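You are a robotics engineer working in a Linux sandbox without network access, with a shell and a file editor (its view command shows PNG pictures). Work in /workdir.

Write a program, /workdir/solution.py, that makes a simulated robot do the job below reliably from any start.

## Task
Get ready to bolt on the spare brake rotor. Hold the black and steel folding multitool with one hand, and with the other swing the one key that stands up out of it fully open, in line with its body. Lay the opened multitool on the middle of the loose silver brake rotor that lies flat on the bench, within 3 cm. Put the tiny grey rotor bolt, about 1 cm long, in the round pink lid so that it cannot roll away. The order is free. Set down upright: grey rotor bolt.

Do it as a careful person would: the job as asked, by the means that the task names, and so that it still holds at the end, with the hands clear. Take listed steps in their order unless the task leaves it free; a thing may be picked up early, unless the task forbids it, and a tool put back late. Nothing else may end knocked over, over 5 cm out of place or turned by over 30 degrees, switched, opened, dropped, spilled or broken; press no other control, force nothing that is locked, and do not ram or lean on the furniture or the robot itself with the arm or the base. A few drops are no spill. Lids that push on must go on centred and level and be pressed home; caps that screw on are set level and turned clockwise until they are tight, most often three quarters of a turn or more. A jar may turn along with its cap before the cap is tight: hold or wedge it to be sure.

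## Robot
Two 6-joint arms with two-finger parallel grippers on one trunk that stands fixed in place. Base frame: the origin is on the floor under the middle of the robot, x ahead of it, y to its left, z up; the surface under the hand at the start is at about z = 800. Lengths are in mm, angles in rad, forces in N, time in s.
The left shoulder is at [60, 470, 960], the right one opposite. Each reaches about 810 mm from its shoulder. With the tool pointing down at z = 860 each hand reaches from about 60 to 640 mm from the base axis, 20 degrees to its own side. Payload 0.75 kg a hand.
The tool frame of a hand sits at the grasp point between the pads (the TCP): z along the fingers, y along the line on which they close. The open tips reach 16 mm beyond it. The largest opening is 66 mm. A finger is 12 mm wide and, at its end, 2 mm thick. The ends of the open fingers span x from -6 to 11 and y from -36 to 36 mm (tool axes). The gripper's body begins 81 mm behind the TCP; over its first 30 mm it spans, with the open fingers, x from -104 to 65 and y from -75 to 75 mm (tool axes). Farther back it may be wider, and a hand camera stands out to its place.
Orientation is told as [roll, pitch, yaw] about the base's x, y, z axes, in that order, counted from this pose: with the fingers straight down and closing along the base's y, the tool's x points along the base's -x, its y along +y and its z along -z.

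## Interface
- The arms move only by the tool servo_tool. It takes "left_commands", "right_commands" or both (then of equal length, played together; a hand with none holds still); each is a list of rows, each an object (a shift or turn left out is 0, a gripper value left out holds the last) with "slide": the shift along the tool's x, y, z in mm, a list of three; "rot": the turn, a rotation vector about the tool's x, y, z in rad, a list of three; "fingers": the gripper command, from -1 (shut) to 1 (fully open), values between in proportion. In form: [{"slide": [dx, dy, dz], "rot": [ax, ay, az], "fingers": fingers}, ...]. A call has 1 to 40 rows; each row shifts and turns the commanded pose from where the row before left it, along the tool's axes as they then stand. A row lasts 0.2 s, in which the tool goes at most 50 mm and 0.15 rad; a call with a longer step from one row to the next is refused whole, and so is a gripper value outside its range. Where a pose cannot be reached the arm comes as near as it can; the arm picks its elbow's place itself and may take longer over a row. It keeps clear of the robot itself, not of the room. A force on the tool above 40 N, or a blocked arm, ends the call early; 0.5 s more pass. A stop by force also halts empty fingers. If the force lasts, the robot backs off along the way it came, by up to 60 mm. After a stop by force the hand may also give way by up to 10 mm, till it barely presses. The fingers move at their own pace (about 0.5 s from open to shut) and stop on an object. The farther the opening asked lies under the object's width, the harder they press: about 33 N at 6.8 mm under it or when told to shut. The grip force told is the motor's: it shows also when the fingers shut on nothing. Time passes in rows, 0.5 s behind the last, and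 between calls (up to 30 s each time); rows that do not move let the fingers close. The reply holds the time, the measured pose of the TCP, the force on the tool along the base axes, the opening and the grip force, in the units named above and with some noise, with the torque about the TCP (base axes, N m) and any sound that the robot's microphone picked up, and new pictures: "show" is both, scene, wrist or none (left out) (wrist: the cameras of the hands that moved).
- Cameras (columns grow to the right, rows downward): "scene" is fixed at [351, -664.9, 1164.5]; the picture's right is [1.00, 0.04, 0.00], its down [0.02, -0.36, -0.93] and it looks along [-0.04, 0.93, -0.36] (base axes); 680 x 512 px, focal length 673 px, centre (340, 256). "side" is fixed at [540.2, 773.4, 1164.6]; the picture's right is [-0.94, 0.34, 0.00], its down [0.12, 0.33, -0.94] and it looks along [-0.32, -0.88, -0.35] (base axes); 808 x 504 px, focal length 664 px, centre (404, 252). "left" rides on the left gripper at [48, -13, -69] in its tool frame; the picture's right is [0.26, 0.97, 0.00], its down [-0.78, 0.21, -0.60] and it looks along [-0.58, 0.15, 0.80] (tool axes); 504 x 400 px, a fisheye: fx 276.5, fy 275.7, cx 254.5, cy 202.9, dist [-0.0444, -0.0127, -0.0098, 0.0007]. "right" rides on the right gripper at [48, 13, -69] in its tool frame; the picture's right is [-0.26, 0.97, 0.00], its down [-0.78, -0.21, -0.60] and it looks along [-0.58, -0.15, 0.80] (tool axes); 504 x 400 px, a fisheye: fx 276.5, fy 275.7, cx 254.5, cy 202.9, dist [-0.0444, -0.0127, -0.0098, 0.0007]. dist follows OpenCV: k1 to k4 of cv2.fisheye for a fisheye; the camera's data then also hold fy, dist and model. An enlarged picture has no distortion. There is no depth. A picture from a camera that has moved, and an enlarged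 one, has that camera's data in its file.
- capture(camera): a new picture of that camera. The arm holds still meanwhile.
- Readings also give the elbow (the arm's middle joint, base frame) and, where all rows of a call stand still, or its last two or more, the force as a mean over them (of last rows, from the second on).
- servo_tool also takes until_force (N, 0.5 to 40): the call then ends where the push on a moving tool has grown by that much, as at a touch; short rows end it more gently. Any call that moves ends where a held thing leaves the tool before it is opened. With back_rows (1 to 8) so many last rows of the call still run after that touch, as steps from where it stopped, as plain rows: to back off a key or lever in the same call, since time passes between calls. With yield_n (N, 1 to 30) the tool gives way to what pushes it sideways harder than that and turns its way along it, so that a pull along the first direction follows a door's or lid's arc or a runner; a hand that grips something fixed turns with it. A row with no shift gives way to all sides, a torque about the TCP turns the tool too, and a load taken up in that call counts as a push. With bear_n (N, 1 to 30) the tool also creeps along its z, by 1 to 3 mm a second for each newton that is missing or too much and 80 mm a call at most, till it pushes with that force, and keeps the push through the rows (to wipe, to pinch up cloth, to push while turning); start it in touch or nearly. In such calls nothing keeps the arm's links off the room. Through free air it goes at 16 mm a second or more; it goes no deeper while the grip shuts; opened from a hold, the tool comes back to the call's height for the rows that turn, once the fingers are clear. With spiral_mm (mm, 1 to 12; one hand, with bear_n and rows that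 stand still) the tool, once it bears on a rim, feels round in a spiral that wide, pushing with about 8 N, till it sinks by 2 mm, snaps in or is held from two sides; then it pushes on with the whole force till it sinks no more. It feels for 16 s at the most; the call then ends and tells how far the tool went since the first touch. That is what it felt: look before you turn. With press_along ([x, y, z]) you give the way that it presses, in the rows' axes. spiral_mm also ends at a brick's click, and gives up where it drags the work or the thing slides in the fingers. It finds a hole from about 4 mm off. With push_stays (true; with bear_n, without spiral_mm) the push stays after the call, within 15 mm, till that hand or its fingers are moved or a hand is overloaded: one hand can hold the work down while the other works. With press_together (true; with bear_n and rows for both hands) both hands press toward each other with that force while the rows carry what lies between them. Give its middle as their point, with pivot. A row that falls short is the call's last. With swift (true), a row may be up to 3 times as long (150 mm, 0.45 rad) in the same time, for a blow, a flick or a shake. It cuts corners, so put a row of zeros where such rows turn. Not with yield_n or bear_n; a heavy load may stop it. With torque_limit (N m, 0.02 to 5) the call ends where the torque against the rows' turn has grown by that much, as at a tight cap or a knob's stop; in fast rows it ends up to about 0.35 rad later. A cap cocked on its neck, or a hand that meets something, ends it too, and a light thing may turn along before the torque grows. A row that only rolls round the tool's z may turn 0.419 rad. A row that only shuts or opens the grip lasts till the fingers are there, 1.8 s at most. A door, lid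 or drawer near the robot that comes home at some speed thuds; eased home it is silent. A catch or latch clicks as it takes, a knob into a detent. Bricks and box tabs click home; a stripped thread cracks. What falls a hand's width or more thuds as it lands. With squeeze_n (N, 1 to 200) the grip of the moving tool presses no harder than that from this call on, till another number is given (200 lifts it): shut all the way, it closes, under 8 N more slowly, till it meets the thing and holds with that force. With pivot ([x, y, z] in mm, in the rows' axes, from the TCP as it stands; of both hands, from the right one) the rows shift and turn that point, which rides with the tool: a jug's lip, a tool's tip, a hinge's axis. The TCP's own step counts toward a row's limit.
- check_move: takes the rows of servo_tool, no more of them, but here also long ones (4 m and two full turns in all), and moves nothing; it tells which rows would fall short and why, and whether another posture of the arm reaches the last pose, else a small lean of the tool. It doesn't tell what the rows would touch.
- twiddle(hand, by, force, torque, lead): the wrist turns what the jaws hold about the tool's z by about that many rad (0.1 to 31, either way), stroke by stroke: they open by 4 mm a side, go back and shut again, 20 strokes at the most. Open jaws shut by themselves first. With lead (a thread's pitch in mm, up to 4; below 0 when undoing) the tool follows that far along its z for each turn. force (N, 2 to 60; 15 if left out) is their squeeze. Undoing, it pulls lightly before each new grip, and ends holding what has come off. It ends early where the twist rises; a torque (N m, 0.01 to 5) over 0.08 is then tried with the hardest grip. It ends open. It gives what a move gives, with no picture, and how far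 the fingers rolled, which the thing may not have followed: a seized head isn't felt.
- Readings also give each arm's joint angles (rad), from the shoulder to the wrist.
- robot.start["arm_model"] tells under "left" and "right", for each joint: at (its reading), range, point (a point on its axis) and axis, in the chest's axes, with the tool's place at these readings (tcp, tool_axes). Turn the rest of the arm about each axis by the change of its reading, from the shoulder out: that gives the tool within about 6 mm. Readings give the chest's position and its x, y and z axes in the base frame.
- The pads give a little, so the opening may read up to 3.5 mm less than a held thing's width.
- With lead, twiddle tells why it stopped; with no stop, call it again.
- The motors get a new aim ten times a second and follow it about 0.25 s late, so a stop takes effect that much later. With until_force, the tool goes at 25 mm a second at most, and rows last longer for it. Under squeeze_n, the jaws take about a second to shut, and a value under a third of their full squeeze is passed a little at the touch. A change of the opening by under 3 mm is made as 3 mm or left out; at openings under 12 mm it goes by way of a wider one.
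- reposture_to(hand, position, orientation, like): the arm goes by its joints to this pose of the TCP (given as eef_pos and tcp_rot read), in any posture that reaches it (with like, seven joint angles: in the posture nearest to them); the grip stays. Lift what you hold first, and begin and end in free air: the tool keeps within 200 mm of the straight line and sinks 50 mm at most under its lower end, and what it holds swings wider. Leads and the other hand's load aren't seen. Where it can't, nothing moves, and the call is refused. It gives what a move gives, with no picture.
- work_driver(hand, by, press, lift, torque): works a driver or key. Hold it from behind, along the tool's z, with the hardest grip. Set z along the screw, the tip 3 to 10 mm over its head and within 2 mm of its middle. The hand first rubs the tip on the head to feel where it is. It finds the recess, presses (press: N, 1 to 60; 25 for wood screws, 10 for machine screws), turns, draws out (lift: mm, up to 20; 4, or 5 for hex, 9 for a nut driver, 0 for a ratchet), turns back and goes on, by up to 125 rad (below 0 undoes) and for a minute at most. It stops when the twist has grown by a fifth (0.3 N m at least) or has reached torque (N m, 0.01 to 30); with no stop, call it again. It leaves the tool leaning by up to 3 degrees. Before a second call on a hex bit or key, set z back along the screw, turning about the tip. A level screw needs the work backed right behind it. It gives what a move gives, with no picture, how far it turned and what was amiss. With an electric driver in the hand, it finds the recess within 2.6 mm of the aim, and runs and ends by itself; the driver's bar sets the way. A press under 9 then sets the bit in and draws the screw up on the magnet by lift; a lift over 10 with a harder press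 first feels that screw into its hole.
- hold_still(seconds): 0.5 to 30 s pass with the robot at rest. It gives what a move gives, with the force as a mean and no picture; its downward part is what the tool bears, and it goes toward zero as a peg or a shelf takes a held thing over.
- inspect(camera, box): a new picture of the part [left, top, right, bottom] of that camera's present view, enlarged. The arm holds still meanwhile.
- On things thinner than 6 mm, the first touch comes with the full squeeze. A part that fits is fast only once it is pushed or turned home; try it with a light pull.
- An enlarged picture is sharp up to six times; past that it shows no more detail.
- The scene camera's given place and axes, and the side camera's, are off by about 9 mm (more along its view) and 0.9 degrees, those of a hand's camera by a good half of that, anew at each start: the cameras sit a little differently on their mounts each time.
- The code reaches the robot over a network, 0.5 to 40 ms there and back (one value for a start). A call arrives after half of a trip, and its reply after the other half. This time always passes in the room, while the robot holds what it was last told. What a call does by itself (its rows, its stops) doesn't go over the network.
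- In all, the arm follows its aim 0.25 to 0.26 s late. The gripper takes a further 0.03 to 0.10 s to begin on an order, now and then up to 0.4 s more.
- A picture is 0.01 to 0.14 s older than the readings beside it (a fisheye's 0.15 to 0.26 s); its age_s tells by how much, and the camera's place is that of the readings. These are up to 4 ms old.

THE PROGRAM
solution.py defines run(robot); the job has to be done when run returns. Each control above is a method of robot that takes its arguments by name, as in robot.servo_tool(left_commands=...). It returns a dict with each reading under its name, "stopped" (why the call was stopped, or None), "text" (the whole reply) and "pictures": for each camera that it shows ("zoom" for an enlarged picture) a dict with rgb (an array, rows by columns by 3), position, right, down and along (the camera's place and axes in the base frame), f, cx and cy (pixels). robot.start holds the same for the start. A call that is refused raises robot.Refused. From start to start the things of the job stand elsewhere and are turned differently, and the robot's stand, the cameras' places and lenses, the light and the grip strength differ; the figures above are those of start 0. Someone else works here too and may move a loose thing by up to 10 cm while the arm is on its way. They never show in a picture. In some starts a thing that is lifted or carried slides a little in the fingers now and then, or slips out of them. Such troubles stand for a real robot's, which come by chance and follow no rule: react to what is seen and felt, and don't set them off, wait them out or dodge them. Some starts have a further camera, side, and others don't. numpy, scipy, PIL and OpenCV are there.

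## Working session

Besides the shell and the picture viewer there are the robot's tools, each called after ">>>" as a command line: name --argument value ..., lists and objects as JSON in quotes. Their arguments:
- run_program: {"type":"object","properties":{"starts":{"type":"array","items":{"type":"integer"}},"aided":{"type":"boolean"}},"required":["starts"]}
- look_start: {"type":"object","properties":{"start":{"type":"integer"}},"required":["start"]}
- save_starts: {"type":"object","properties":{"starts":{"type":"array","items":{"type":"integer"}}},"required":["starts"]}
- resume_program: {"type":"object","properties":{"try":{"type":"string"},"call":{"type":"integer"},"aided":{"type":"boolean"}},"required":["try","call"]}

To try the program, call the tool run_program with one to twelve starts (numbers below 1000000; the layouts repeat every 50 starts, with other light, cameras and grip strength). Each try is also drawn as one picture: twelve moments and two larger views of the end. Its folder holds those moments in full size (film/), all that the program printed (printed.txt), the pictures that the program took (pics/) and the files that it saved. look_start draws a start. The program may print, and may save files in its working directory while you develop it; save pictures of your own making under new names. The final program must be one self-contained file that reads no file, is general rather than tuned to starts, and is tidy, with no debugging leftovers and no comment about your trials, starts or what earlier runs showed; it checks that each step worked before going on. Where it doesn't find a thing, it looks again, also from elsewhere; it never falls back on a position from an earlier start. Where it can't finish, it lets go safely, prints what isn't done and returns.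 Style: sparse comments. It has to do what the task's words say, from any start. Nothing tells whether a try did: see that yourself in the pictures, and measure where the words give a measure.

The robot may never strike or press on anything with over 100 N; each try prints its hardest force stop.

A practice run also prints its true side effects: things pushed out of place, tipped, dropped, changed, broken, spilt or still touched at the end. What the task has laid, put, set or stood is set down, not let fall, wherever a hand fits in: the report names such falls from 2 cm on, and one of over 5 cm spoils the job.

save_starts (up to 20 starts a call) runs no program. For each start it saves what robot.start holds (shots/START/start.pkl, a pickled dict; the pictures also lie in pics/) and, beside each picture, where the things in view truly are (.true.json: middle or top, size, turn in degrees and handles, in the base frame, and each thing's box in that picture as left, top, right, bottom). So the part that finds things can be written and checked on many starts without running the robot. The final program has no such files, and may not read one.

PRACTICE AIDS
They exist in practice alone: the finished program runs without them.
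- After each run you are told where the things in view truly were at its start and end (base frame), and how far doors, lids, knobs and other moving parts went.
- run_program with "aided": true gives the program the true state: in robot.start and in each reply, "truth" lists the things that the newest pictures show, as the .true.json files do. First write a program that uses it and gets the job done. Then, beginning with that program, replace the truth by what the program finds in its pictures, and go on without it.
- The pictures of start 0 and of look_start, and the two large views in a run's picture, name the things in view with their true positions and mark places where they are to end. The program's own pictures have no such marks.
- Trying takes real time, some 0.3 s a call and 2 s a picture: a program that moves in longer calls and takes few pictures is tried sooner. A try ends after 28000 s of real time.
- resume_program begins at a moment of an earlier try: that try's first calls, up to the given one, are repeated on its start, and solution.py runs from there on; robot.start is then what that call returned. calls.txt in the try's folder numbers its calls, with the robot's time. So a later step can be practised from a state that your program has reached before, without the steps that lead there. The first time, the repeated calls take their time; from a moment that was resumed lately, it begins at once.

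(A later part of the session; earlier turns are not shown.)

```bash
cd /workdir; cat src/d_job.py
```

```text
# ---------------------------------------------------------------- finding things

class Bench:
    """Knows where the things were last seen, and looks for them."""

    def __init__(self, robot):
        self.known, self.leads, self.key_seen, self.troubles = {}, {}, False, 0
        self.survey(View(robot.start["pictures"]["scene"]))

    def survey(self, view):
        tiles = [on_bench([x, y]) for x in (300, 440, 580) for y in np.arange(-420, 430, 140)]
        tiles = [tile for tile in tiles if view.inside(view.project(tile), -60)]
        for thing, rests in ((LID, None), (ROTOR, None), (MULTITOOL, None), (BOLT, BOLT.rests[:1])):
            found = [f for tile in tiles
                     for f in search(view, thing.parts, rests or thing.rests, tile, 75, 1.7 * thing.cell, count=2)]
            poses = []
            for score, pose in sorted(found, key=lambda f: -f[0]):
                if score > 0.2 and all(apart(pose.p, other.p) > max(thing.radius, 50) for other in poses):
                    poses.append(pose)
            if poses and thing is LID:
                pose, share = fit(view, LID.parts, poses[0], [50, 50, 30, .03, .03, .001], 16)
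                if share > 0.5:
                    view.camera, poses[0] = levelled(pose) @ view.camera, levelled(pose) @ pose
            self.leads[thing] = [pose.p for pose in poses[:5]]
            if poses:
                self.known[thing] = poses[0]

    def floor(self, thing, point):
        """What the thing lies on at that point, and the height of that."""
        for under, stuff in ((LID, PINK), (ROTOR, WOOD)):
            if thing in (BOLT, MULTITOOL) and under in self.known and apart(point, self.known[under].p) < under.radius - 4:
                return stuff, BENCH + 2
        return WOOD, BENCH

    def spot(self, arm, thing, guess, radius, last=None):
        """The thing's pose, if the arm's camera now shows it within radius of guess. last: how it lay just before."""
        ground, height = self.floor(thing, guess)
        centre, hidden = np.append(guess[:2], height), arm.fingers() + self.load_parts(arm)
        wide = arm.look(centre, thing.radius + radius)
        cell = max(thing.cell, min(2 * thing.cell, 0.8 / wide.scale(centre)))
        lifts = [0] if thing is BOLT else [0, -4, 4] if arm.aligned else [0, -7, 7, -14, 14]
        found = [(score, rest, lift) for lift in lifts
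                 for score, rest in search(wide, thing.parts, thing.rests, centre + lift * UP, radius, cell, hidden, 4, ground)]
        if last and thing is BOLT:
            same = search(wide, thing.parts, [last.moved(-centre)], centre, min(radius, 12), cell, hidden, 1, ground)
            found += [(score + 0.25, rest, 0) for score, rest in same]
        for score, rest, lift in sorted(found, key=lambda f: -f[0])[:4]:
            if score < (0.15 if thing is ROTOR else 0.25):
                break
            view = arm.look(rest.p, thing.radius + 8) if radius > thing.radius / 2 else wide
            slack = view.scale(rest.p) * (cell + 0.05 * thing.radius + 0.5)
            pose, share = self.settle(view, thing, rest, slack, hidden, ground)
            if share > {BOLT: max(0.95 - score, 0.2), MULTITOOL: 0.45}.get(thing, 0.55):
                self.known[thing] = self.laid(arm, thing, view.camera.inverse() @ pose, rest.moved(-lift * UP))
                return self.known[thing]

    def settle(self, view, thing, rest, slack, hidden, ground):
        """The best fit near rest. The multitool looks much the same from both ends; its keys tell which is which."""
        if thing is not MULTITOOL:
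            return fit(view, thing.parts, rest, thing.freedom, slack, hidden, ground)
        fits = [fit(view, thing.parts, rest @ flat([0, aside, 0], yaw), thing.freedom, slack, hidden)
                for aside in (0, -4.5, 4.5) for yaw in (0, -0.07, 0.07)]
        fits.sort(key=lambda found: -found[1])
        ends = [fit(view, thing.parts, pose @ flat(0 * UP, end), thing.freedom, 6, hidden)
                for pose, _ in fits[:3] for end in (0, np.pi)]
        last = self.known.get(thing, rest)
        trust = 0.06 if self.key_seen and apart(last.p, rest.p) < 30 else 0
        return max(ends, key=lambda found: found[1] + 0.2 * key_angle(view, found[0])[1] + trust * np.cos(found[0].yaw - last.yaw))

    def laid(self, arm, thing, seen, rest):
        """The pose that the camera sees, put along its ray onto the bench."""
        if thing.wobble and not arm.load:
            arm.learn(seen, rest.p[2], thing.wobble)
        pose, eye = arm.camera @ seen, arm.camera.p
        yaw = bearing(pose.R[:, 2]) - rest.yaw if rest.tilt > 1 else pose.yaw - rest.yaw
        return Pose(eye + (pose.p - eye) * (rest.p[2] - eye[2]) / (pose.p[2] - eye[2]), turn(yaw * UP) @ rest.R)

    def track(self, arm, thing, pose):
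        """The pose, mended by a close look if that shows the thing well."""
        view = arm.look(pose.p, thing.radius + 8)
        seen, share = fit(view, thing.parts, pose, [2, 2, 2, .1, .1, .1], 2.5 * view.scale(pose.p), arm.fingers(),
                          self.floor(thing, pose.p)[0])
        return seen if share > 0.45 else pose

    def load_parts(self, arm):
        if not arm.load:
            return []
        return [((arm.hand @ arm.held)(arm.load.corners), HIDDEN)]

    def view_point(self, arm, thing, point):
        """Where to look at it from; each trouble turns this another way."""
        return arm.facing(on_bench(point), 190, 0.15 if thing is BOLT else 0.5, 0.5 * np.sin(2 * self.troubles))

    def find(self, arm, thing):
        """Looks where the thing was last seen, then at its other likely places, then all over the bench."""
        last = [self.known[thing].p] if thing in self.known else []
        grid = [on_bench([x, y]) for y in np.arange(-360, 361, 144) for x in (330, 500)]
        grid.sort(key=lambda point: apart(point, (last or [arm.shoulder])[0]))
        for guess in last + self.leads[thing][1:] + grid:
            view_point = self.view_point(arm, thing, guess)
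            if arm.strain(view_point) < 1:
                arm.travel(view_point)
                pose = self.spot(arm, thing, guess, 35) or self.spot(arm, thing, guess, 115)
                if pose:
                    return pose
        raise Trouble(f"the {thing.name} is not to be found")

    def follow_up(self, arm, thing, radius=12):
        pose = self.spot(arm, thing, self.known[thing].p, radius, self.known[thing])
        if not pose:
            raise Trouble(f"the {thing.name} is no longer where it was")
        return pose

    def key(self, arm):
        """How far the multitool's key is open, as the arm's camera now shows it."""
        body = self.follow_up(arm, MULTITOOL, 30)
        view = arm.look(body(HINGE / 2), 72)
        angle, clarity = key_angle(view, body)
        if clarity < 0.5:
            self.key_seen = False
            raise Trouble("the key is not to be seen")
        self.key_seen = True
        return angle

    def align(self, arm):
        """Learns how the hand truly stands, from several views of a round thing."""
        thing = arm.landmark
        if thing in self.known:
            arm.travel(self.view_point(arm, thing, self.known[thing].p))
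        arm.find_own_tips()
        point = self.find(arm, thing).p
        for aside, tilt in ((-1.0, 0.6), (0, 0.75), (1.0, 0.6)):
            arm.travel(arm.facing(point, 165, tilt, aside))
            point = self.follow_up(arm, thing, 35).p
        arm.aligned = True
        if arm.other.aligned:
            self.agree(arm, arm.other.landmark)

    def agree(self, arm, thing):
        """Makes this arm put things where the other one, which saw that thing last, puts them."""
        before = self.known[thing]
        shift = before.p - self.find(arm, thing).p
        if norm(shift) < 35:
            arm.errors[9:] += shift
            self.known.update({thing: before, arm.landmark: self.known[arm.landmark].moved(shift)})

    def gap(self, points, skip=(), solid=False):
        """The least distance of these points from the things on the bench and from the robot's own plate."""
        gaps = [np.maximum(points[:, 0] - 195, points[:, 2] - BENCH - 48)]
        for thing, pose in self.known.items():
            for middle, inner, outer, height in () if thing in skip else thing.bulk:
                away = apart(points, pose(middle))
                gaps.append(np.maximum(away - outer if solid else np.maximum(away - outer, inner - away),
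                                       points[:, 2] - BENCH - height))
        return np.min(gaps)

    def cost(self, arm, hand, opening, skip=(), load=np.zeros((0, 3))):
        """Under 1 for a pose that the arm holds well and that keeps the hand and its load clear."""
        fingers = np.vstack([points for d in (0, 18, 36) for points, _ in finger_parts(opening, d, d + 9, BLACK)])
        housing = hand(HOUSING)
        gap = min(self.gap(hand(fingers), skip), self.gap(np.vstack([housing, load]), skip, True), housing[:, 2].min() - BENCH - 4)
        return max(arm.strain(hand), 1 - (gap - 3) / 12)


# ---------------------------------------------------------------- the job

ROUNDS = 8
HOLD_TILT = rad(43)
KEY_OPEN = rad(176)
CROSS, FORK = 40.0, 18.0  # the openings for the key's first and last stretch


def body_grip(body, along=-22.0, yaw=0.0, tilt=HOLD_TILT):
    return Pose(body([along, 0, -2.5]), hand_axes(body.yaw + yaw, tilt))


def key_cross(body, angle, gap=0.0):
    """The flat of one finger across the upright key, that far behind it."""
    axes = turn([0, rad(8), 0]) @ hand_axes(np.pi / 2, rad(48))
    behind = gap + 1 + 9 * abs(np.sin(angle - rad(92)))
    return body @ Pose(HINGE + 41 * key_way(angle), axes) @ Pose([0, behind - CROSS / 2, 12])


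def key_fork(body, angle, gap=0.0):
    """The end of one finger on the leaning key, square to its way and that far behind it."""
    lean, way = np.interp(angle, rad([100, 180]), rad([3, 16])), key_way(angle + np.pi / 2)
    axes = turn(rad(27) * way) @ turn([0, lean, 0]) @ hand_axes(np.pi / 2)
    return body @ Pose(HINGE + 39 * key_way(angle) - (2.2 + gap) * way, axes) @ Pose([-0.7, -FORK / 2, 0])


def bolt_grip(bolt, yaw, tilt, clearance=1.0):
    """The head between the fingers' ends, toward their lower corners, which stay that far over the floor."""
    lean = np.sin(tilt)
    height = BOLT_FOOT if bolt.tilt < 1 else BOLT_LYING
    depth = (height - clearance + 2.5 * lean ** 2 - 4.85 * abs(lean)) / np.cos(tilt)
    return Pose(bolt.p, hand_axes(yaw, tilt)) @ Pose([-2.5 * lean, 0, depth if clearance == 0 else min(depth, 4.5)])


class Job:
    def __init__(self, robot):
        self.left, self.right = Arm(robot, "left", ROTOR), Arm(robot, "right", LID)
        self.left.other, self.right.other = self.right, self.left
        self.bench = Bench(robot)

    def use(self, arm):
        """Clears the bench for this arm."""
        arm.other.park()
        if not arm.aligned:
            self.bench.align(arm)
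        return arm

    def close_in(self, arm, thing, grip_for, opening, stages):
        """Brings the open fingers near the thing, looking again at each stage."""
        arm.travel(backed(grip_for(self.bench.known[thing]), stages[0]), opening)
        pose = self.bench.follow_up(arm, thing, 30)
        for distance in stages[1:]:
            arm.go(backed(grip_for(pose), distance), 12, within=2.5)
            pose = self.bench.follow_up(arm, thing, 8)
        return pose

    def take(self, arm, thing, pose, least, most):
        held = arm.hand.inverse() @ pose
        arm.grip(*np.linspace(arm.width, most, 4)[1:], (least + most) / 2, least, 0, 0)
        if not least < arm.width < most:
            raise Trouble(f"the fingers did not get the {thing.name}")
        if thing is MULTITOOL:  # its flat sides turn to the pads
            held = Pose(R=turn(np.cross(held.R[:, 1], [0, np.sign(held.R[1, 1]), 0]))) @ held
        arm.load, arm.held = thing, Pose(held.p * [1, 0, 1], held.R)

    def check_hold(self, arm):
        """Sees how the load now sits in the fingers."""
        thing = arm.load
        if arm.width < 3:
            raise Trouble(f"the {thing.name} slipped out")
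        pose = self.bench.track(arm, thing, arm.hand @ arm.held)
        change = (arm.hand @ arm.held).inverse() @ pose
        if norm(change.p) > 3.5 or norm(turn_of(change.R)[:2 if thing is BOLT else 3]) > 2 * (thing.wobble or 0.09):
            arm.held = arm.hand.inverse() @ pose

    def carry(self, arm, goal):
        """Takes the load, low over the bench and round what stands there, to above the hand's goal."""
        def raised(hand):
            return hand.moved((BENCH + 21 - (hand @ arm.held)(arm.load.corners)[:, 2].min()) * UP)

        def route(aside):
            way = np.cross(UP, end.p - start.p) / max(apart(end.p, start.p), 1)
            return [raised(hand.moved(aside * np.sin(np.pi * (k + 1) / len(hands)) * way)) for k, hand in enumerate(hands)]

        def cost(poses):
            return max(self.bench.cost(arm, hand, arm.width, [arm.load], (hand @ arm.held)(arm.load.corners[::9]))
                       for hand in poses)

        start, end = raised(arm.hand), raised(goal)
        if norm(start.p - arm.hand.p) > 6:
            arm.go(start, 6, within=4)
        hands = arm.path(start, end, 20)
        arm.follow(min((route(aside) for aside in (0, 40, -40, 80, -80, 120, -120)), key=lambda r: max(cost(r), 0.7)))
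        self.check_hold(arm)

    def put_down(self, arm, goal):
        arm.touch_down(goal)
        self.release(arm)

    def release(self, arm):
        if arm.load:
            self.bench.known[arm.load] = arm.hand @ arm.held
        arm.load = None
        arm.grip(*(arm.width + np.minimum([4, 8, 16, 16], 16 if arm.width < 25 else 10)))

    def recover(self):
        """Sets down whatever is held and gets both hands clear."""
        for arm in (self.right, self.left):
            for step in (self.lower_load, self.release, Arm.park, Arm.sync):
                try:
                    step(arm)
                except Trouble:
                    pass

    def lower_load(self, arm):
        if arm.load and arm.width > 3:
            pose = arm.hand @ arm.held
            height = pose(arm.load.corners)[:, 2].min() - self.bench.floor(arm.load, pose.p)[1]
            if height > 2:
                arm.touch_down(arm.hand.moved(-height * UP))

    # ------------------------------------------------------------ the bolt

    def bolt_rests(self, arm, held):
        """Hand poses that stand the bolt in the lid, as (cost, pose)."""
        lid, axis = self.bench.known[LID].p, held.R[:, 2]
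        upright = np.arctan2(-axis[0], -axis[2])
        tilt = np.clip(upright, rad(-37), rad(45))
        roll = turn([np.clip(np.arcsin(axis[1]), -0.25, 0.25), 0, 0])
        point = lid - 22 * heading(arm.azimuth(lid)) + (2 + BOLT_FOOT) * UP
        for aside in rad(np.arange(-150, 151, 15)):
            axes = hand_axes(arm.azimuth(lid) + aside, tilt) @ roll.T
            hand = Pose(point - axes @ held.p, axes)
            yield max(self.bench.cost(arm, hand, 26, [BOLT]), abs(upright - tilt) / rad(10)) + 0.05 * abs(aside), hand

    def plan_bolt(self, arm, bolt):
        """The grip's yaw and tilt: one from which the bolt can be stood up, if there is one."""
        if bolt.tilt < rad(40):
            yaws, tilts = arm.azimuth(bolt.p) + rad(np.arange(-90, 91, 15)), rad([25, 30, 35, 40, 45, 15, 5])
        else:
            yaws, tilts = bearing(bolt.R[:, 2]) + np.array([0, np.pi]), rad([45, 38, 31, 20, 10, 0, -10, -20, -30, -36])
        plans = []
        for yaw in yaws:
            for tilt in tilts:
                grip = bolt_grip(bolt, yaw, tilt)
                cost = max(self.bench.cost(arm, backed(grip, d), 26, [BOLT]) for d in (0, 40))
                plans.append((cost + 0.1 * abs(wrap(yaw - arm.azimuth(bolt.p))), yaw, tilt, grip))
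        plans.sort(key=lambda plan: plan[0])
        if plans[0][0] > 1.2:
            raise Trouble("there is no way to take the bolt")
        rated = [(max(cost, min(c for c, _ in self.bolt_rests(arm, grip.inverse() @ bolt))), yaw, tilt)
                 for cost, yaw, tilt, grip in plans[:20] if cost < 1.2]
        best = min(rated, key=lambda plan: plan[0])
        return best[1:] if best[0] < 1 else plans[0][1:3]

    def bolt_step(self):
        arm, bench = self.use(self.right), self.bench
        lid = bench.find(arm, LID)
        bolt = bench.find(arm, BOLT)
        if bolt.tilt < rad(25) and apart(bolt.p, lid.p) < 55:
            return True
        yaw, tilt = self.plan_bolt(arm, bolt)
        arm.travel(backed(bolt_grip(bolt, yaw, tilt), 90), 26)
        bolt = bench.follow_up(arm, BOLT, 20)
        yaw, tilt = self.plan_bolt(arm, bolt)
        bolt = self.close_in(arm, BOLT, lambda pose: bolt_grip(pose, yaw, tilt), 26, (50, 20))
        arm.feel_floor(bolt_grip(bolt, yaw, tilt, 0), bench.floor(BOLT, bolt.p)[1])
        bolt = bench.follow_up(arm, BOLT, 8)
        arm.go(bolt_grip(bolt, yaw, tilt), 8, within=FINE)
        self.take(arm, BOLT, bolt, 5, 12)
        for _ in range(2):
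            self.carry(arm, self.bolt_goal(arm, tilt))
            bench.follow_up(arm, LID, 110)
        self.put_down(arm, self.bolt_goal(arm, tilt))

    def bolt_goal(self, arm, tilt):
        """Upright in the lid; failing that, lying there with its head to the arm, so that the next grip can stand it."""
        cost, hand = min(self.bolt_rests(arm, arm.held), key=lambda rest: rest[0])
        if cost < 1.2:
            return hand
        lid = self.bench.known[LID].p
        hands = [Pose(lid + 6.5 * UP, hand_axes(yaw, tilt)) @ Pose(-arm.held.p) for yaw in rad(np.arange(0, 360, 10))]
        return min(hands, key=lambda hand: 5 * max(self.bench.cost(arm, hand, 26, [BOLT]), 0.8)
                   + (hand @ arm.held).R[:, 2] @ heading(arm.azimuth(lid)))

    # ------------------------------------------------------------ the multitool

    def work_cost(self, body):
        """How well both hands can work on a multitool that lies there."""
        outline = body(np.vstack([block(np.linspace(-38, 38, 7), (-21, 21), (-7,)), block((50, 62, 74, 86), (2, 14), (-7,))]))
        cost = self.bench.cost(self.left, body_grip(body), 56, [MULTITOOL], outline)
        for push, angle in ((key_cross, 70), (key_cross, 125), (key_fork, 125), (key_fork, 180)) if cost < 1.5 else ():
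            cost = max(cost, self.bench.cost(self.right, push(body, rad(angle)), FORK, [MULTITOOL]))
        return cost

    def work_places(self):
        """The best places for the two-handed work, as (cost, pose)."""
        places = [flat([x, y, BENCH + 7], -np.pi / 2) for x in np.arange(300, 561, 10) for y in np.arange(-100, 141, 15)]
        return sorted(((self.work_cost(place), place) for place in places), key=lambda rated: rated[0])[:50]

    def plan_shift(self, body, places):
        """The arm, grip and place that bring the body to one of these places, turned as near to it as they can."""
        grips = [(arm, along, end, aside, tilt) for arm in (self.left, self.right) for end, along in ((0, -12), (np.pi, 4))
                 for aside in rad([0, 10, -10, 20, -20, 28, -28]) for tilt in rad([40, 47, 25, 5])]
        costs = [self.bench.cost(arm, body_grip(body, along, end + aside, tilt), 58, [MULTITOOL]) + abs(aside)
                 for arm, along, end, aside, tilt in grips]
        if min(costs) > 1.7:
            raise Trouble("the multitool is out of reach")
        plans = []
        for k in np.argsort(costs)[:10]:
            arm, along, end, aside, tilt = grips[k]
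            for work, goal in places:
                twist = wrap(body.yaw - goal.yaw)
                for short in np.linspace(0, twist, 4, endpoint=False) if abs(twist) > 0.5 else [0]:
                    place = flat(goal.p, goal.yaw + short)
                    there = self.bench.cost(arm, body_grip(place, along, end, tilt), 50, [MULTITOOL])
                    rating = sum(max(cost, 0.25) ** 2 for cost in (costs[k], there, work)) + 0.4 * abs(short)
                    plans.append((rating + apart(place.p, body.p) / 2000, arm, (along, end + aside, tilt), place))
        return min(plans, key=lambda plan: plan[0])[1:]

    def take_body(self, arm, *grip):
        body = self.close_in(arm, MULTITOOL, lambda pose: body_grip(pose, *grip), 58, (110, 45, 15))
        arm.go(body_grip(body, *grip), 8, within=FINE)
        self.take(arm, MULTITOOL, body, 34, 50)

    def shift(self, body, places):
        """Moves the multitool to where both hands reach it."""
        arm, grip, place = self.plan_shift(body, places)
        self.take_body(self.use(arm), *grip)
        self.carry(arm, place @ arm.held.inverse())
        self.put_down(arm, self.level_goal(arm, place))

    def level_goal(self, arm, place):
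        """The hand's pose that lays the body at place, leaning no more than the housing allows."""
        hand = place @ arm.held.inverse()
        if hand(HOUSING)[:, 2].min() < BENCH + 12:
            hand = flat(place.p, place.yaw - (arm.hand @ arm.held).yaw) @ Pose(R=arm.hand.R) @ Pose(-arm.held.p)
        return hand.moved(max(0, place.p[2] - 7 - (hand @ arm.held)(MULTITOOL.corners)[:, 2].min()) * UP)

    def see_key(self, arm):
        """The key's angle, seen from its side."""
        body = self.bench.known[MULTITOOL]
        views = [backed(Pose(body(HINGE), hand_axes(yaw, tilt)), 110) for tilt in (0.55, 0.75, 0.35)
                 for yaw in arm.azimuth(body.p) + rad([0, 15, -15, 30, -30, 45, -45])]
        arm.travel(min(views, key=lambda hand: 2 * max(arm.strain(hand), 0.5)
                       - abs(unit((hand @ arm.mount).p - body(HINGE)) @ body.R[:, 1])))
        return self.bench.key(arm)

    def stroke(self, body, push, angle, end, step):
        """Drives the key along its arc, as hard as its hinge asks, and follows the body where its holder yields."""
        arm, holder = self.right, self.left
        force = np.array([5.0, 0, 0])
        for _ in range(20):
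            last, angle, before = angle, min(angle + step, end), holder.hand.p
            frame = body.R @ np.transpose([key_way(angle + np.pi / 2), key_way(angle), [0, 1, 0]])
            arm.follow([push(body, a) for a in np.linspace(last, angle, 4)[1:]], push=frame @ force)
            body = body.moved(holder.hand.p - before)
            behind = (push(body, angle).p - arm.hand.p) @ frame
            force = np.clip(force + 0.5 * behind, [0, -6, -6], [30, 6, 6])
            self.note(body, angle, behind, force)
            if last == end or (angle == end and behind[0] < 2) or norm(behind[1:]) > 14:
                break
            if behind[0] > 8 and angle < end:
                angle -= step / 2
        arm.relax()
        self.bench.known[MULTITOOL] = body
        return angle

    def note(self, *a):
        pass

    def swing_key(self):
        arm, holder, bench = self.right, self.left, self.bench
        for _ in range(7):
            arm.travel(key_cross(bench.known[MULTITOOL], rad(90)) @ Pose([25, 0, -70]), CROSS)
            angle = bench.key(arm)
            if angle > KEY_OPEN:
                break
            holder.follow([holder.hand] * 3, push=-14 * UP)
            if angle < rad(112):
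                body = bench.follow_up(arm, MULTITOOL, 12)
                arm.go(backed(key_cross(body, angle, 6), 30), 12, within=4)
                arm.go(key_cross(body, angle, 6), 10, within=4)
                self.stroke(body, key_cross, angle, rad(130), rad(12))
            else:
                body = self.close_in(arm, MULTITOOL, lambda pose: key_fork(pose, angle, 4), FORK, (50, 12))
                arm.go(key_fork(body, angle, 2), 8, within=(1.3, 2, 2))
                self.stroke(body, key_fork, angle, rad(186), rad(9))
            arm.go(backed(arm.hand, 25), 10, within=12)
            holder.relax()
        else:
            raise Trouble("the key does not open")
        arm.park()
        self.check_hold(holder)

    def rotor_place(self, arm):
        rotor = self.bench.known[ROTOR].p
        places = [flat(rotor + 9 * UP, arm.azimuth(rotor) + aside) @ Pose([-6, 0, 0]) for aside in rad(np.arange(-90, 91, 10))]
        return min(places, key=lambda place: 0.1 * abs(wrap(place.yaw - (arm.hand @ arm.held).yaw)) + max(0.3, self.bench.cost(
            arm, place @ arm.held.inverse(), 58, [MULTITOOL, ROTOR], place(HINGE + [[KEY_LENGTH, 0, -2]]))))

    def multitool_step(self):
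        bench, left = self.bench, self.left
        near_left = MULTITOOL in bench.known and bench.known[MULTITOOL].p[1] > -20
        arm = self.use(left if near_left else self.right)
        bench.find(arm, MULTITOOL)
        opened = self.see_key(arm) > KEY_OPEN - rad(2)
        body = bench.known[MULTITOOL]
        if opened and ROTOR in bench.known and apart(body.p, bench.known[ROTOR].p) < 60:
            rotor = bench.spot(arm, ROTOR, bench.known[ROTOR].p, 35)
            if rotor and apart(body.p, rotor.p) < 20:
                return True
        places = self.work_places()
        cost = bench.cost(left, body_grip(body), 58, [MULTITOOL, ROTOR]) if opened else self.work_cost(body)
        if cost > np.clip(places[0][0] + 0.4, 0.8, 1.1):
            return self.shift(body, places)
        self.use(self.right)
        bench.find(self.use(left), ROTOR)
        self.take_body(left)
        if not opened:
            self.swing_key()
        for _ in range(2):
            self.carry(left, self.rotor_place(left) @ left.held.inverse())
            bench.spot(left, ROTOR, bench.known[ROTOR].p, 110)
        self.put_down(left, self.level_goal(left, self.rotor_place(left)))

    # ------------------------------------------------------------ all together

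    def persist(self, step):
        """Repeats the step till it sees its goal met. Returns the rounds that it had to act, or the last trouble."""
        trouble = Trouble("it did not come out as it should")
        for rounds in range(ROUNDS):
            try:
                if step():
                    return rounds
            except Trouble as error:
                trouble = error
                self.bench.troubles += 1
                self.recover()
        return trouble

    def run(self):
        steps = {"the bolt upright in the lid": self.bolt_step, "the opened multitool on the rotor": self.multitool_step}
        results = {}
        for turn_number, goal in enumerate(list(steps) * 3):
            results[goal] = self.persist(steps[goal])
            if turn_number and not (isinstance(results[goal], int) and results[goal]):
                break
        self.recover()
        for goal, result in results.items():
            if isinstance(result, Trouble):
                print(f"Not done: {goal}, because {result}.")


def run(robot):
    Job(robot).run()
```

```bash
cd /workdir; cat src/z_spy.py; cat vw.py vlib.py ev.sh lg.sh; sed -n 1,200p runs/026_start47/log.txt | cut -c1-200 | sed -n 25,75p
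```

```text
# ---- development only
import pickle, time, traceback
np.set_printoptions(precision=1, suppress=True, linewidth=220)
TRUTH = {}; SEEN = {}
SPY = {'n': 0, 'last': None, 'views': [], 'fits': [], 'calls': [], 'moves': []}
NAMES = {'bolt': 'spare bolt', 'multitool': 'folding multitool', 'pink lid': 'pink tub lid', 'brake rotor': 'slotted brake rotor'}
def log(*a):
    print(*a, file=open('log.txt', 'a'))
class Spy:
    def __init__(s, robot):
        s.r = robot; s.start = robot.start; s.Refused = robot.Refused; s.note(robot.start)
    def note(s, r):
        for t in r.get('truth') or []:
            o = SEEN.get(t['name'])
            if t['name'] in ('spare bolt', 'pink tub lid', 'slotted brake rotor') and (o is None or norm(np.subtract(o['centre'], t['centre'])) > 2.5):
                if o and not (t['name'] == 'spare bolt' and t['centre'][2] > 812): log('MOVED', t['name'], o['centre'], t['centre'], t['tilt'])
                SEEN[t['name']] = t
            TRUTH[t['name']] = t
        if 'left_eef_pos' in r: SPY['last'] = r
    def __getattr__(s, k):
        f = getattr(s.r, k)
        def g(**kw):
            t0 = time.time(); r = f(**kw); SPY['n'] += 1; SPY['calls'].append((k, t0, time.time() - t0, r.get('time_s'), len(kw.get('left_commands') or kw.get('right_commands') or [])))
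            s.note(r)
            extra = [l for l in r['text'].split('\n') if l and not l.startswith(('left_', 'right_', 'chest', 'time_s', 'left joints', 'right joints', 'truth', 'stops so far'))]
            if k not in ('inspect', 'capture') and extra: log('      TEXT', str(extra)[:600])
            return r
        return g
def hook(owner, name):
    old = getattr(owner, name) if owner else globals()[name]
    def deco(f):
        def new(*a, **k): return f(old, *a, **k)
        if owner: setattr(owner, name, new)
        else: globals()[name] = new
    return deco
def tr(name):
    t = TRUTH.get(NAMES.get(name, name))
    if not t: return ''
    return f"true {t['centre']} yaw {t['yaw']} tilt {t['tilt']}" + (f" key {TRUTH['star key']['now']}" if name == 'multitool' and 'star key' in TRUTH else '')
@hook(Arm, 'send')
def _(old, self, aims, opening=None):
    q0 = self.q; j0 = SPY['last'][self.name + '_joint angles']
    try: old(self, aims, opening)
    finally:
        SPY['moves'].append(dict(n=SPY['n'], arm=self.name, q0=q0, j0=j0, aims=np.array([self.joints(a) for a in aims]), q=self.q, j=SPY['last'][self.name + '_joint angles'], F=SPY['last'][self.name + '_contact_force'], M=SPY['last'][self.name + '_moment'], lags=self.lags.copy(), load=bool(self.load), kind=SPY.pop('kind', None)))
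        r = SPY['last']; g = getattr(self, 'goal', None)
        log(f"    #{SPY['n']} {self.name[0]} t{r['time_s']:.0f} n{len(aims)} at", self.hand.p, 'err', (self.hand.p - g.p) @ g.R if g else '', 'F', np.round(r[self.name + '_contact_force']).astype(int), 'w', self.width)
@hook(Arm, 'follow')
def _(old, self, hands, *a, **k):
    self.goal = hands[-1]; SPY['kind'] = 'push' if k.get('push') is not None else 'trim' if k.get('trim') else 'go'
    return old(self, hands, *a, **k)
@hook(Arm, 'look')
def _(old, self, *a):
    v = old(self, *a)
    v.id = len(SPY['views']); V_LAST[0] = v
    SPY['views'].append(dict(n=SPY['n'], arm=self.name, jpg=cv2.imencode('.jpg', v.rgb, [1, 97])[1], cam=(v.camera.p, v.camera.R), f=v.f, centre=v.centre, dist=v.dist, hand=(self.hand.p, self.hand.R), tcp=(self.tcp.p, self.tcp.R), q=SPY['last'][self.name + '_joint angles'], w=self.width, truth={k: TRUTH.get(k) for k in [*NAMES.values(), 'star key']}, fits=[], keys=[], searches=[]))
    return v
def nm(parts): return ([t.name for t in (LID, ROTOR, MULTITOOL, BOLT) if t.parts is parts] + ['fingers'])[0]
@hook(None, 'fit')
def _(old, view, parts, pose, freedom, slack, hidden=(), ground=WOOD):
    p, s = old(view, parts, pose, freedom, slack, hidden, ground)
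    if hasattr(view, 'id'):
        SPY['views'][view.id]['fits'].append((nm(parts), (pose.p, pose.R), (p.p, p.R), s, ground))
        SPY['fits'].append(round(float(s), 2))
    return p, s
@hook(Bench, 'settle')
def _(old, self, view, thing, rest, *a):
    SPY['fits'] = []
    p, s = old(self, view, thing, rest, *a)
    SPY['views'][view.id]['fits'].append((thing.name, (rest.p, rest.R), (p.p, p.R), s, a[-1]))
    log(f"   fit v{view.id} {thing.name} {s:.2f} by", p.p - rest.p, 'to', p.p, f'yaw {np.degrees(p.yaw):.0f} tilt {np.degrees(p.tilt):.1f}', SPY['fits'][:-1] and SPY['fits'])
    return p, s
@hook(None, 'search')
def _(old, view, parts, rests, centre, radius, *a, **k):
    t = time.process_time(); f = old(view, parts, rests, centre, radius, *a, **k)
    if hasattr(view, 'id'):
        SPY['views'][view.id]['searches'].append((nm(parts), centre, radius))
        log(f'   search v{view.id} {nm(parts)} r{radius} {time.process_time() - t:.1f}s', [round(float(s), 2) for s, _ in f])
    return f
@hook(None, 'key_angle')
def _(old, view, body, *a):
    r = old(view, body, *a); SPY['views'][view.id]['keys'].append(((body.p, body.R), r))
    if len(SPY['views'][view.id]['fits']) == 0: log(f'   key v{view.id} {np.degrees(r[0]):.0f} clarity {r[1]:.2f} body yaw {np.degrees(body.yaw):.0f}', tr('multitool'))
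    return r
@hook(Bench, 'spot')
def _(old, self, arm, thing, *a):
    p = old(self, arm, thing, *a)
    log('  SPOT', arm.name, thing.name, (p.p, round(np.degrees(p.yaw)), round(np.degrees(p.tilt))) if p else None, tr(thing.name), 'err', np.degrees(arm.errors[1:6]), arm.errors[9:], 'lag', np.round(arm.lags[:, :3].T.ravel() * 1000).astype(int))
    return p
def traced(owner, name):
    @hook(owner, name)
    def _(old, self, *a, **k):
        log(name.upper(), f"#{SPY['n']} t{SPY['last']['time_s']:.0f}", *[getattr(x, '__name__', None) or getattr(x, 'name', x.p if isinstance(x, Pose) else round(x, 2) if isinstance(x, float) else '') for x in a])
        try: r = old(self, *a, **k)
        except Trouble as e:
            if name.endswith('_step'): log('TROUBLE', e)
            raise
        if name.startswith('plan') or name.endswith('_step'): log(' ->', name, [x.name if hasattr(x, 'name') else (x.p, round(np.degrees(x.yaw))) if isinstance(x, Pose) else np.round(x, 2).tolist() for x in r] if isinstance(r, (tuple, list)) else r)
        return r
for n in 'bolt_step multitool_step plan_bolt plan_shift take carry put_down recover shift stroke swing_key'.split(): traced(Job, n)
for n in 'find key'.split(): traced(Bench, n)
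for n in 'feel_floor'.split(): traced(Arm, n)
@hook(Job, 'check_hold')
def _(old, self, arm):
    SPY['fits'] = []; old(self, arm); p = arm.hand @ arm.held
    f = SPY['views'][-1]['fits'][-1]; c = Pose(*f[1]).inverse() @ Pose(*f[2])
    log('  HELD', f"v{len(SPY['views']) - 1}", SPY['fits'], 'change', c.p, np.degrees(turn_of(c.R)), arm.held.p, 'at', p.p, round(np.degrees(p.yaw)), round(np.degrees(p.tilt), 1), tr(arm.load.name))
ROUNDS = 6
@hook(Job, 'note')
def _(old, self, body, angle, behind, force):
    r = SPY['last']
    log(f"  STEP aim {np.degrees(angle):.0f} behind", behind, 'force', force, 'body', body.p, tr('multitool'), 'Fl', np.round(r['left_contact_force']).astype(int))
V_LAST = [None]
@hook(None, 'run')
def _(old, robot):
    try: old(Spy(robot))
    except SystemExit: print('gave up')
    except Exception: log(traceback.format_exc()); raise
    finally: pickle.dump(SPY['views'], open('views.pkl', 'wb')); pickle.dump((SPY['calls'], SPY['moves']), open('moves.pkl', 'wb'))
@hook(Job, 'recover')
def _(old, self):
    SPY['rec'] = SPY.get('rec', 0) + 1
    if SPY['rec'] > 5: log('GIVING UP'); raise SystemExit
    old(self)
from vlib import *
vs=views(glob.glob(f'runs/{int(sys.argv[1]):03d}_start{sys.argv[2]}')[0]); ids=[int(a) for a in sys.argv[3:]]
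ims=[show(vs[i]) for i in ids]
S=440
ims=[cv2.resize(i,None,fx=S/max(i.shape[:2]),fy=S/max(i.shape[:2]),interpolation=cv2.INTER_AREA if max(i.shape)>S else cv2.INTER_CUBIC) for i in ims]
mont(ims,'v/a.png',min(4,len(ids)) if len(ids) not in (5,6) else 3,1.0,ids)
from devlib import *
load('a_geom','b_view','c_arm','d_job')
import _dev as M
def views(run):
    if isinstance(run,int): run=glob.glob(f'/workdir/runs/{run:03d}_*')[0]
    return pickle.load(open(run+'/views.pkl','rb'))
def V(d):
    rgb=cv2.imdecode(d['jpg'],1)
    data=dict(rgb=rgb,f=d['f'][0],fy=d['f'][1],cx=d['centre'][0]+.5,cy=d['centre'][1]+.5)
    if d['dist'] is not None: data.update(model='fisheye',dist=d['dist'])
    v=M.View(data,M.Pose(*d['cam'])); v.d=d; v.hand=M.Pose(*d['hand'])
    v.fingers=M.placed(M.finger_parts(d['w']-1,-1,62,M.HIDDEN),v.hand)
    return v
PARTS={t.name:t.parts for t in (M.LID,M.ROTOR,M.MULTITOOL,M.BOLT)}
def show(d,k=1,crop=False,which=-1):
    v=V(d)
    if d['fits'] and d['fits'][which][0] in PARTS:
        n,_,p,s,g=d['fits'][which]
        return overlay(M,v,M.placed(PARTS[n],M.Pose(*p))+v.fingers,k,crop,g)
    return cv2.resize(gam(v.rgb),None,fx=k,fy=k)
if __name__=='__main__':
    vs=views(int(sys.argv[1])); ids=[int(a) for a in sys.argv[2:]]
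    ims=[show(vs[i]) for i in ids]
    ims=[cv2.resize(i,None,fx=600/max(i.shape[:2]),fy=600/max(i.shape[:2]),interpolation=cv2.INTER_AREA if max(i.shape)>600 else cv2.INTER_CUBIC) for i in ims]
    mont(ims,'v/a.png',min(3,len(ids)) if len(ids)!=4 else 2,1.0 if len(ids)<=6 else 0.7,ids)
#!/bin/bash
# ev.sh RUN START: events only
./lg.sh $1 $2 | grep -v -e search -e '^ #' -e ' fit' -e '^FIND' -e '^KEY' -e '^PLAN' | sed 's/ err \[.*//; s/(//g; s/)//g; s/\. / /g; s/\.\]/]/g; s/ tilt 0//; s/SPOT //' | cut -c1-170
#!/bin/bash
# lg.sh RUN[_startS]: compact log
f=$(ls /workdir/runs/$(printf %03d ${1%%_*})_start${2:-*}/log.txt)
cat $f | sed 's/array//g; s/np.float64//g; s/  */ /g; s/\[ /[/g; s/\.0\b//g' | cut -c1-200
   search v3 pink lid r35 0.0s [0.83, 0.0, 0.0, 0.0]
   search v3 pink lid r35 0.0s [0.76, 0.0, 0.0, 0.0]
   fit v3 pink lid 0.97 by [-9.3 -6.6  7.6] to [ 305.  -134.1  800.6] yaw 0 tilt 1.4 []
  SPOT right pink lid (array([ 304.6, -134.1,  800. ]), 0, 0) true [304.0, -139.0, 806.0] yaw -88.0 tilt 0 err [ 0.3  0.   2.  -0.8  1.3] [ 0.   0.  -0.3] lag [ -3   4   0  45 -16  -3]
    #12 r t27 n22 at [ 338.9 -221.6  935.2] err [ 1.3 -0.3  0.3] F [5 2 1] w 66.0
   search v4 pink lid r35 0.0s [0.69, 0.0, 0.0, 0.0]
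   search v4 pink lid r35 0.0s [0.71, 0.0, 0.0, 0.0]
   search v4 pink lid r35 0.0s [0.65, 0.0, 0.0, 0.0]
   search v4 pink lid r35 0.0s [0.68, 0.0, 0.0, 0.0]
   search v4 pink lid r35 0.0s [0.61, 0.0, 0.0, 0.0]
   fit v4 pink lid 0.98 by [ -0.5 -11.3   9.4] to [ 304.1 -136.3  802.4] yaw 0 tilt 2.7 []
  SPOT right pink lid (array([ 305.1, -136.2,  800. ]), 0, 0) true [304.0, -139.0, 806.0] yaw -88.0 tilt 0 err [ 0.  -0.1  1.8 -1.   1.4] [ 0.   0.  -0.9] lag [ -1   4   1  45 -16  -3]
FIND #13 t27 right pink lid
    #14 r t32 n22 at [ 251.3 -210.   967. ] err [ 0.  -0.3 -0.3] F [ 0  1 -2] w 66.0
   search v5 pink lid r35 0.0s [0.86, 0.0, 0.0, 0.0]
   search v5 pink lid r35 0.0s [0.87, 0.0, 0.0, 0.0]
   search v5 pink lid r35 0.0s [0.84, 0.0, 0.0, 0.0]
   fit v5 pink lid 1.00 by [-5.2 -3.8  3. ] to [ 305.9 -134.1  799. ] yaw 0 tilt 1.2 []
  SPOT right pink lid (array([ 305.9, -133.9,  800. ]), 0, 0) true [304.0, -139.0, 806.0] yaw -88.0 tilt 0 err [ 0.  -0.1  1.8 -1.1  1.6] [ 0.   0.  -0.5] lag [ -1   4   1  44 -16  -3]
FIND #15 t32 right bolt
    #16 r t36 n15 at [ 487.4 -220.5  988.4] err [ 0.9 -0.2 -0.7] F [-8 -6 -8] w 66.0
   search v6 bolt r35 0.1s [0.93, 0.23, 0.09, 0.07]
   fit v7 bolt 0.78 by [ 0.3 -0.3 -1.1] to [ 511.2 -191.4  807.5] yaw -4 tilt 1.0 []
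  SPOT right bolt (array([ 510.9, -191.6,  808.6]), -4, 0) true [508.0, -198.0, 805.0] yaw 152.0 tilt 0 err [ 0.  -0.1  1.8 -1.1  1.6] [ 0.   0.  -0.5] lag [ -1   4  -1  44 -18  -3]
PLAN_BOLT #18 t36 right [ 510.9 -191.6  808.6]
 -> plan_bolt [0.55, 0.09]
    #19 r t38 n8 at [ 504.6 -193.   895.9] err [-1.4  2.  -2. ] F [-11  -7  -5] w 26.1
   search v8 bolt r20 0.0s [0.94, 0.2, 0.08, 0.07]
   search v8 bolt r12 0.0s [0.93]
   fit v9 bolt 0.73 by [-0.2  0.2 -1.3] to [ 510.1 -191.4  807.3] yaw -13 tilt 1.0 []
  SPOT right bolt (array([ 509.7, -191.6,  808.6]), -13, 0) true [508.0, -198.0, 805.0] yaw 152.0 tilt 0 err [ 0.  -0.1  1.8 -1.1  1.6] [ 0.   0.  -0.5] lag [ -1   3  -1  44 -16  -3]
PLAN_BOLT #21 t38 right [ 509.7 -191.6  808.6]
 -> plan_bolt [0.55, 0.09]
    #22 r t40 n4 at [ 503.  -195.1  889.2] err [0.7 0.5 0.7] F [ 5  5 -1] w 26.1
MOVED spare bolt [508.0, -198.0, 805.0] [556.0, -240.0, 803.0] 74
    #23 r t42 n6 at [ 507.4 -194.6  851.6] err [-0.  -1.4  2.3] F [ 0  0 -2] w 26.1
   search v10 bolt r30 0.1s [0.27, 0.09, 0.08, 0.06]
   search v10 bolt r12 0.0s [0.0]
   fit v11 bolt 0.16 by [ 0.3 -1.8 -0.2] to [ 493.8 -169.4  804.5] yaw 47 tilt 76.5 []
   fit v12 bolt 0.00 by [0.1 0.1 0. ] to [ 498.4 -179.5  808.6] yaw -13 tilt 0.4 []
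  SPOT right bolt None true [556.0, -240.0, 803.0] yaw -29.0 tilt 74 err [ 0.  -0.1  1.8 -1.1  1.6] [ 0.   0.  -0.5] lag [  0   3   2  44 -16  -3]
TROUBLE the bolt is no longer where it was
RECOVER #26 t42
    #27 r t44 n4 at [ 507.4 -194.4  852. ] err [-0.2 -1.2  1.9] F [ 1  0 -2] w 36.6
    #28 r t46 n5 at [ 505.3 -197.   890.3] err [-0.2 -1.  -0.3] F [8 5 0] w 36.6
    #29 r t50 n19 at [ 280.  -411.  1000.9] err [-0.  -2.  -0.9] F [6 2 4] w 65.7
    #31 l t52 n4 at [ 278.6  408.4 1000.8] err [ 1.4 -0.5 -0.8] F [ 1  0 -1] w 66.0
BOLT_STEP #32 t53
FIND #32 t53 right pink lid
    #33 r t57 n16 at [ 288.7 -222.9  966.3] err [-0.2  1.2  0.6] F [-1  1 -3] w 65.7
   search v13 pink lid r35 0.0s [0.82, 0.0, 0.0, 0.0]
```

```bash
cd /workdir; ./lg.sh 26 47 | sed -n 75,135p
```

```text
 search v13 pink lid r35 0.0s [0.82, 0, 0, 0]
 search v13 pink lid r35 0.0s [0.83, 0, 0, 0]
 search v13 pink lid r35 0.0s [0.8, 0, 0, 0]
 fit v13 pink lid 0.99 by [-2.3 -4.8 2.7] to [306.6 -135.7 798.7] yaw 0 tilt 1 []
 SPOT right pink lid (([306.3, -135.5, 800. ]), 0, 0) true [304, -139, 806] yaw -88 tilt 0 err [-0. -0.2 1.9 -1. 1.7] [0. 0. 0.] lag [4 6 2 41 -16 -3]
FIND #34 t57 right bolt
 #35 r t61 n14 at [492.2 -212.7 988.9] err [-1.4 3.6 -0.8] F [8 5 3] w 65.7
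 search v14 bolt r35 0.1s [0.33, 0.09, 0.07, 0.06]
 fit v15 bolt 0.17 by [0.2 -1.7 -0.5] to [495.5 -167.5 804.2] yaw 27 tilt 74.2 []
 SPOT right bolt None true [556, -240, 803] yaw -29 tilt 74 err [-0. -0.2 1.9 -1. 1.7] [0. 0. 0.] lag [1 6 0 41 -17 -3]
 search v16 bolt r115 0.4s [0.58, 0.4, 0.37, 0.35]
 fit v17 bolt 0.50 by [-0.2 -1.9 -0.3] to [557.1 -230.8 804.4] yaw 96 tilt 73.3 []
 SPOT right bolt (([557. , -230.8, 804.7]), 96, 74) true [556, -240, 803] yaw -29 tilt 74 err [-0. -0.2 1.9 -1. 1.7] [0. 0. 0.] lag [1 6 0 41 -17 -3]
PLAN_BOLT #39 t61 right [557. -230.8 804.7]
 -> plan_bolt [1.67, 0.79]
 #40 r t66 n17 at [565.8 -311.3 887.8] err [0.3 -0.4 2.8] F [12 1 -2] w 25.7
 #41 r t67 n5 at [563.8 -291.5 867.7] err [0.4 -0.4 0.1] F [12 0 0] w 25.7
 search v18 bolt r20 0.0s [0.25, 0.1, 0.09, 0.07]
 search v18 bolt r12 0.0s [0.25]
 fit v19 bolt 0.36 by [-0.2 0.4 -1.5] to [558. -229.8 803.2] yaw 90 tilt 75.3 []
 SPOT right bolt None true [556, -240, 803] yaw -29 tilt 74 err [-0. -0.2 1.9 -1. 1.7] [0. 0. 0.] lag [-1 6 4 41 -17 0]
TROUBLE the bolt is no longer where it was
RECOVER #43 t67
 #44 r t69 n4 at [563.6 -291.8 867.4] err [0.8 -0.2 0.1] F [2 1 -1] w 36.6
 #45 r t71 n5 at [566.3 -314.7 888.3] err [1.7 -0.4 0.8] F [15 -1 -1] w 36.6
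 #46 r t76 n25 at [278.2 -409. 1001.1] err [1.8 0. -1.1] F [1 1 -2] w 65.7
 #48 l t79 n4 at [278.5 408.4 1001.1] err [1.5 -0.5 -1.1] F [2 0 0] w 66
BOLT_STEP #49 t79
FIND #49 t79 right pink lid
 #50 r t83 n14 at [226.4 -183.6 966.7] err [1.9 1.5 -1. ] F [-2 -2 -2] w 65.7
 search v20 pink lid r35 0.0s [0.88, 0, 0, 0]
 search v20 pink lid r35 0.0s [0.89, 0, 0, 0]
 search v20 pink lid r35 0.0s [0.86, 0, 0, 0]
 fit v20 pink lid 1.00 by [-8.7 -3.2 4.8] to [303.7 -132.7 800.8] yaw 0 tilt 0.8 []
 SPOT right pink lid (([303.5, -132.5, 800. ]), 0, 0) true [304, -139, 806] yaw -88 tilt 0 err [0. -0.1 1.9 -1.1 1.7] [0. 0. -0.4] lag [-1 1 2 38 -18 -3]
FIND #51 t83 right bolt
 #52 r t87 n18 at [529.1 -232.3 989.7] err [-0.7 0.5 -1.7] F [5 4 1] w 65.7
 search v21 bolt r35 0.1s [0.65, 0.11, 0.06, 0.06]
 fit v22 bolt 0.49 by [-0.6 -0. -0.3] to [558.3 -228.4 804.4] yaw 95 tilt 73.7 []
 SPOT right bolt (([558.2, -228.5, 804.7]), 95, 74) true [556, -240, 803] yaw -29 tilt 74 err [0. -0.1 1.9 -1.1 1.7] [0. 0. -0.4] lag [-1 1 1 38 -16 -3]
PLAN_BOLT #54 t87 right [558.2 -228.5 804.7]
 -> plan_bolt [1.66, 0.79]
 #55 r t93 n26 at [567.6 -311.2 890.4] err [0. -1.8 -0.6] F [-13 0 -3] w 25.7
 #56 r t95 n6 at [565. -292.3 867. ] err [3.2 -0.9 -1.6] F [-10 -1 -2] w 25.7
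 #57 r t96 n3 at [563. -291. 865.5] err [3.1 1. 0.5] F [-6 0 -3] w 25.7
 #58 r t97 n3 at [565.7 -289. 868.1] err [0.1 -1.9 -0.1] F [10 1 0] w 25.7
 search v23 bolt r20 0.1s [0.25, 0.06, 0.06, 0.05]
 search v23 bolt r12 0.0s [0.24]
 fit v24 bolt 0.38 by [0.1 0.3 -1.7] to [557.6 -229.4 803. ] yaw 90 tilt 74.9 []
 SPOT right bolt None true [556, -240, 803] yaw -29 tilt 74 err [0. -0.1 1.9 -1.1 1.7] [0. 0. -0.4] lag [0 6 4 41 -12 0]
TROUBLE the bolt is no longer where it was
RECOVER #60 t97
 #61 r t99 n4 at [565.7 -289. 868.2] err [0. -1.9 -0.2] F [2 2 0] w 36.6
 #62 r t101 n5 at [566.5 -310.2 888.4] err [0.8 1.1 1.4] F [11 0 -1] w 36.6
 #63 r t106 n25 at [279.6 -408.2 1000.9] err [0.4 0.8 -0.9] F [3 0 2] w 65.7
 #65 l t108 n4 at [278.5 408.4 1001.3] err [1.5 -0.5 -1.3] F [1 0 0] w 66
BOLT_STEP #66 t109
FIND #66 t109 right pink lid
 #67 r t112 n14 at [239.7 -199.4 967.1] err [1. -0.3 -1. ] F [1 0 0] w 65.7
 search v25 pink lid r35 0.0s [0.86, 0, 0, 0]
 search v25 pink lid r35 0.0s [0.87, 0, 0, 0]
```

```bash
cd /workdir; python3 vw.py 26 47 17 18 19 21 22 23 24
```

```text
(no output)
```

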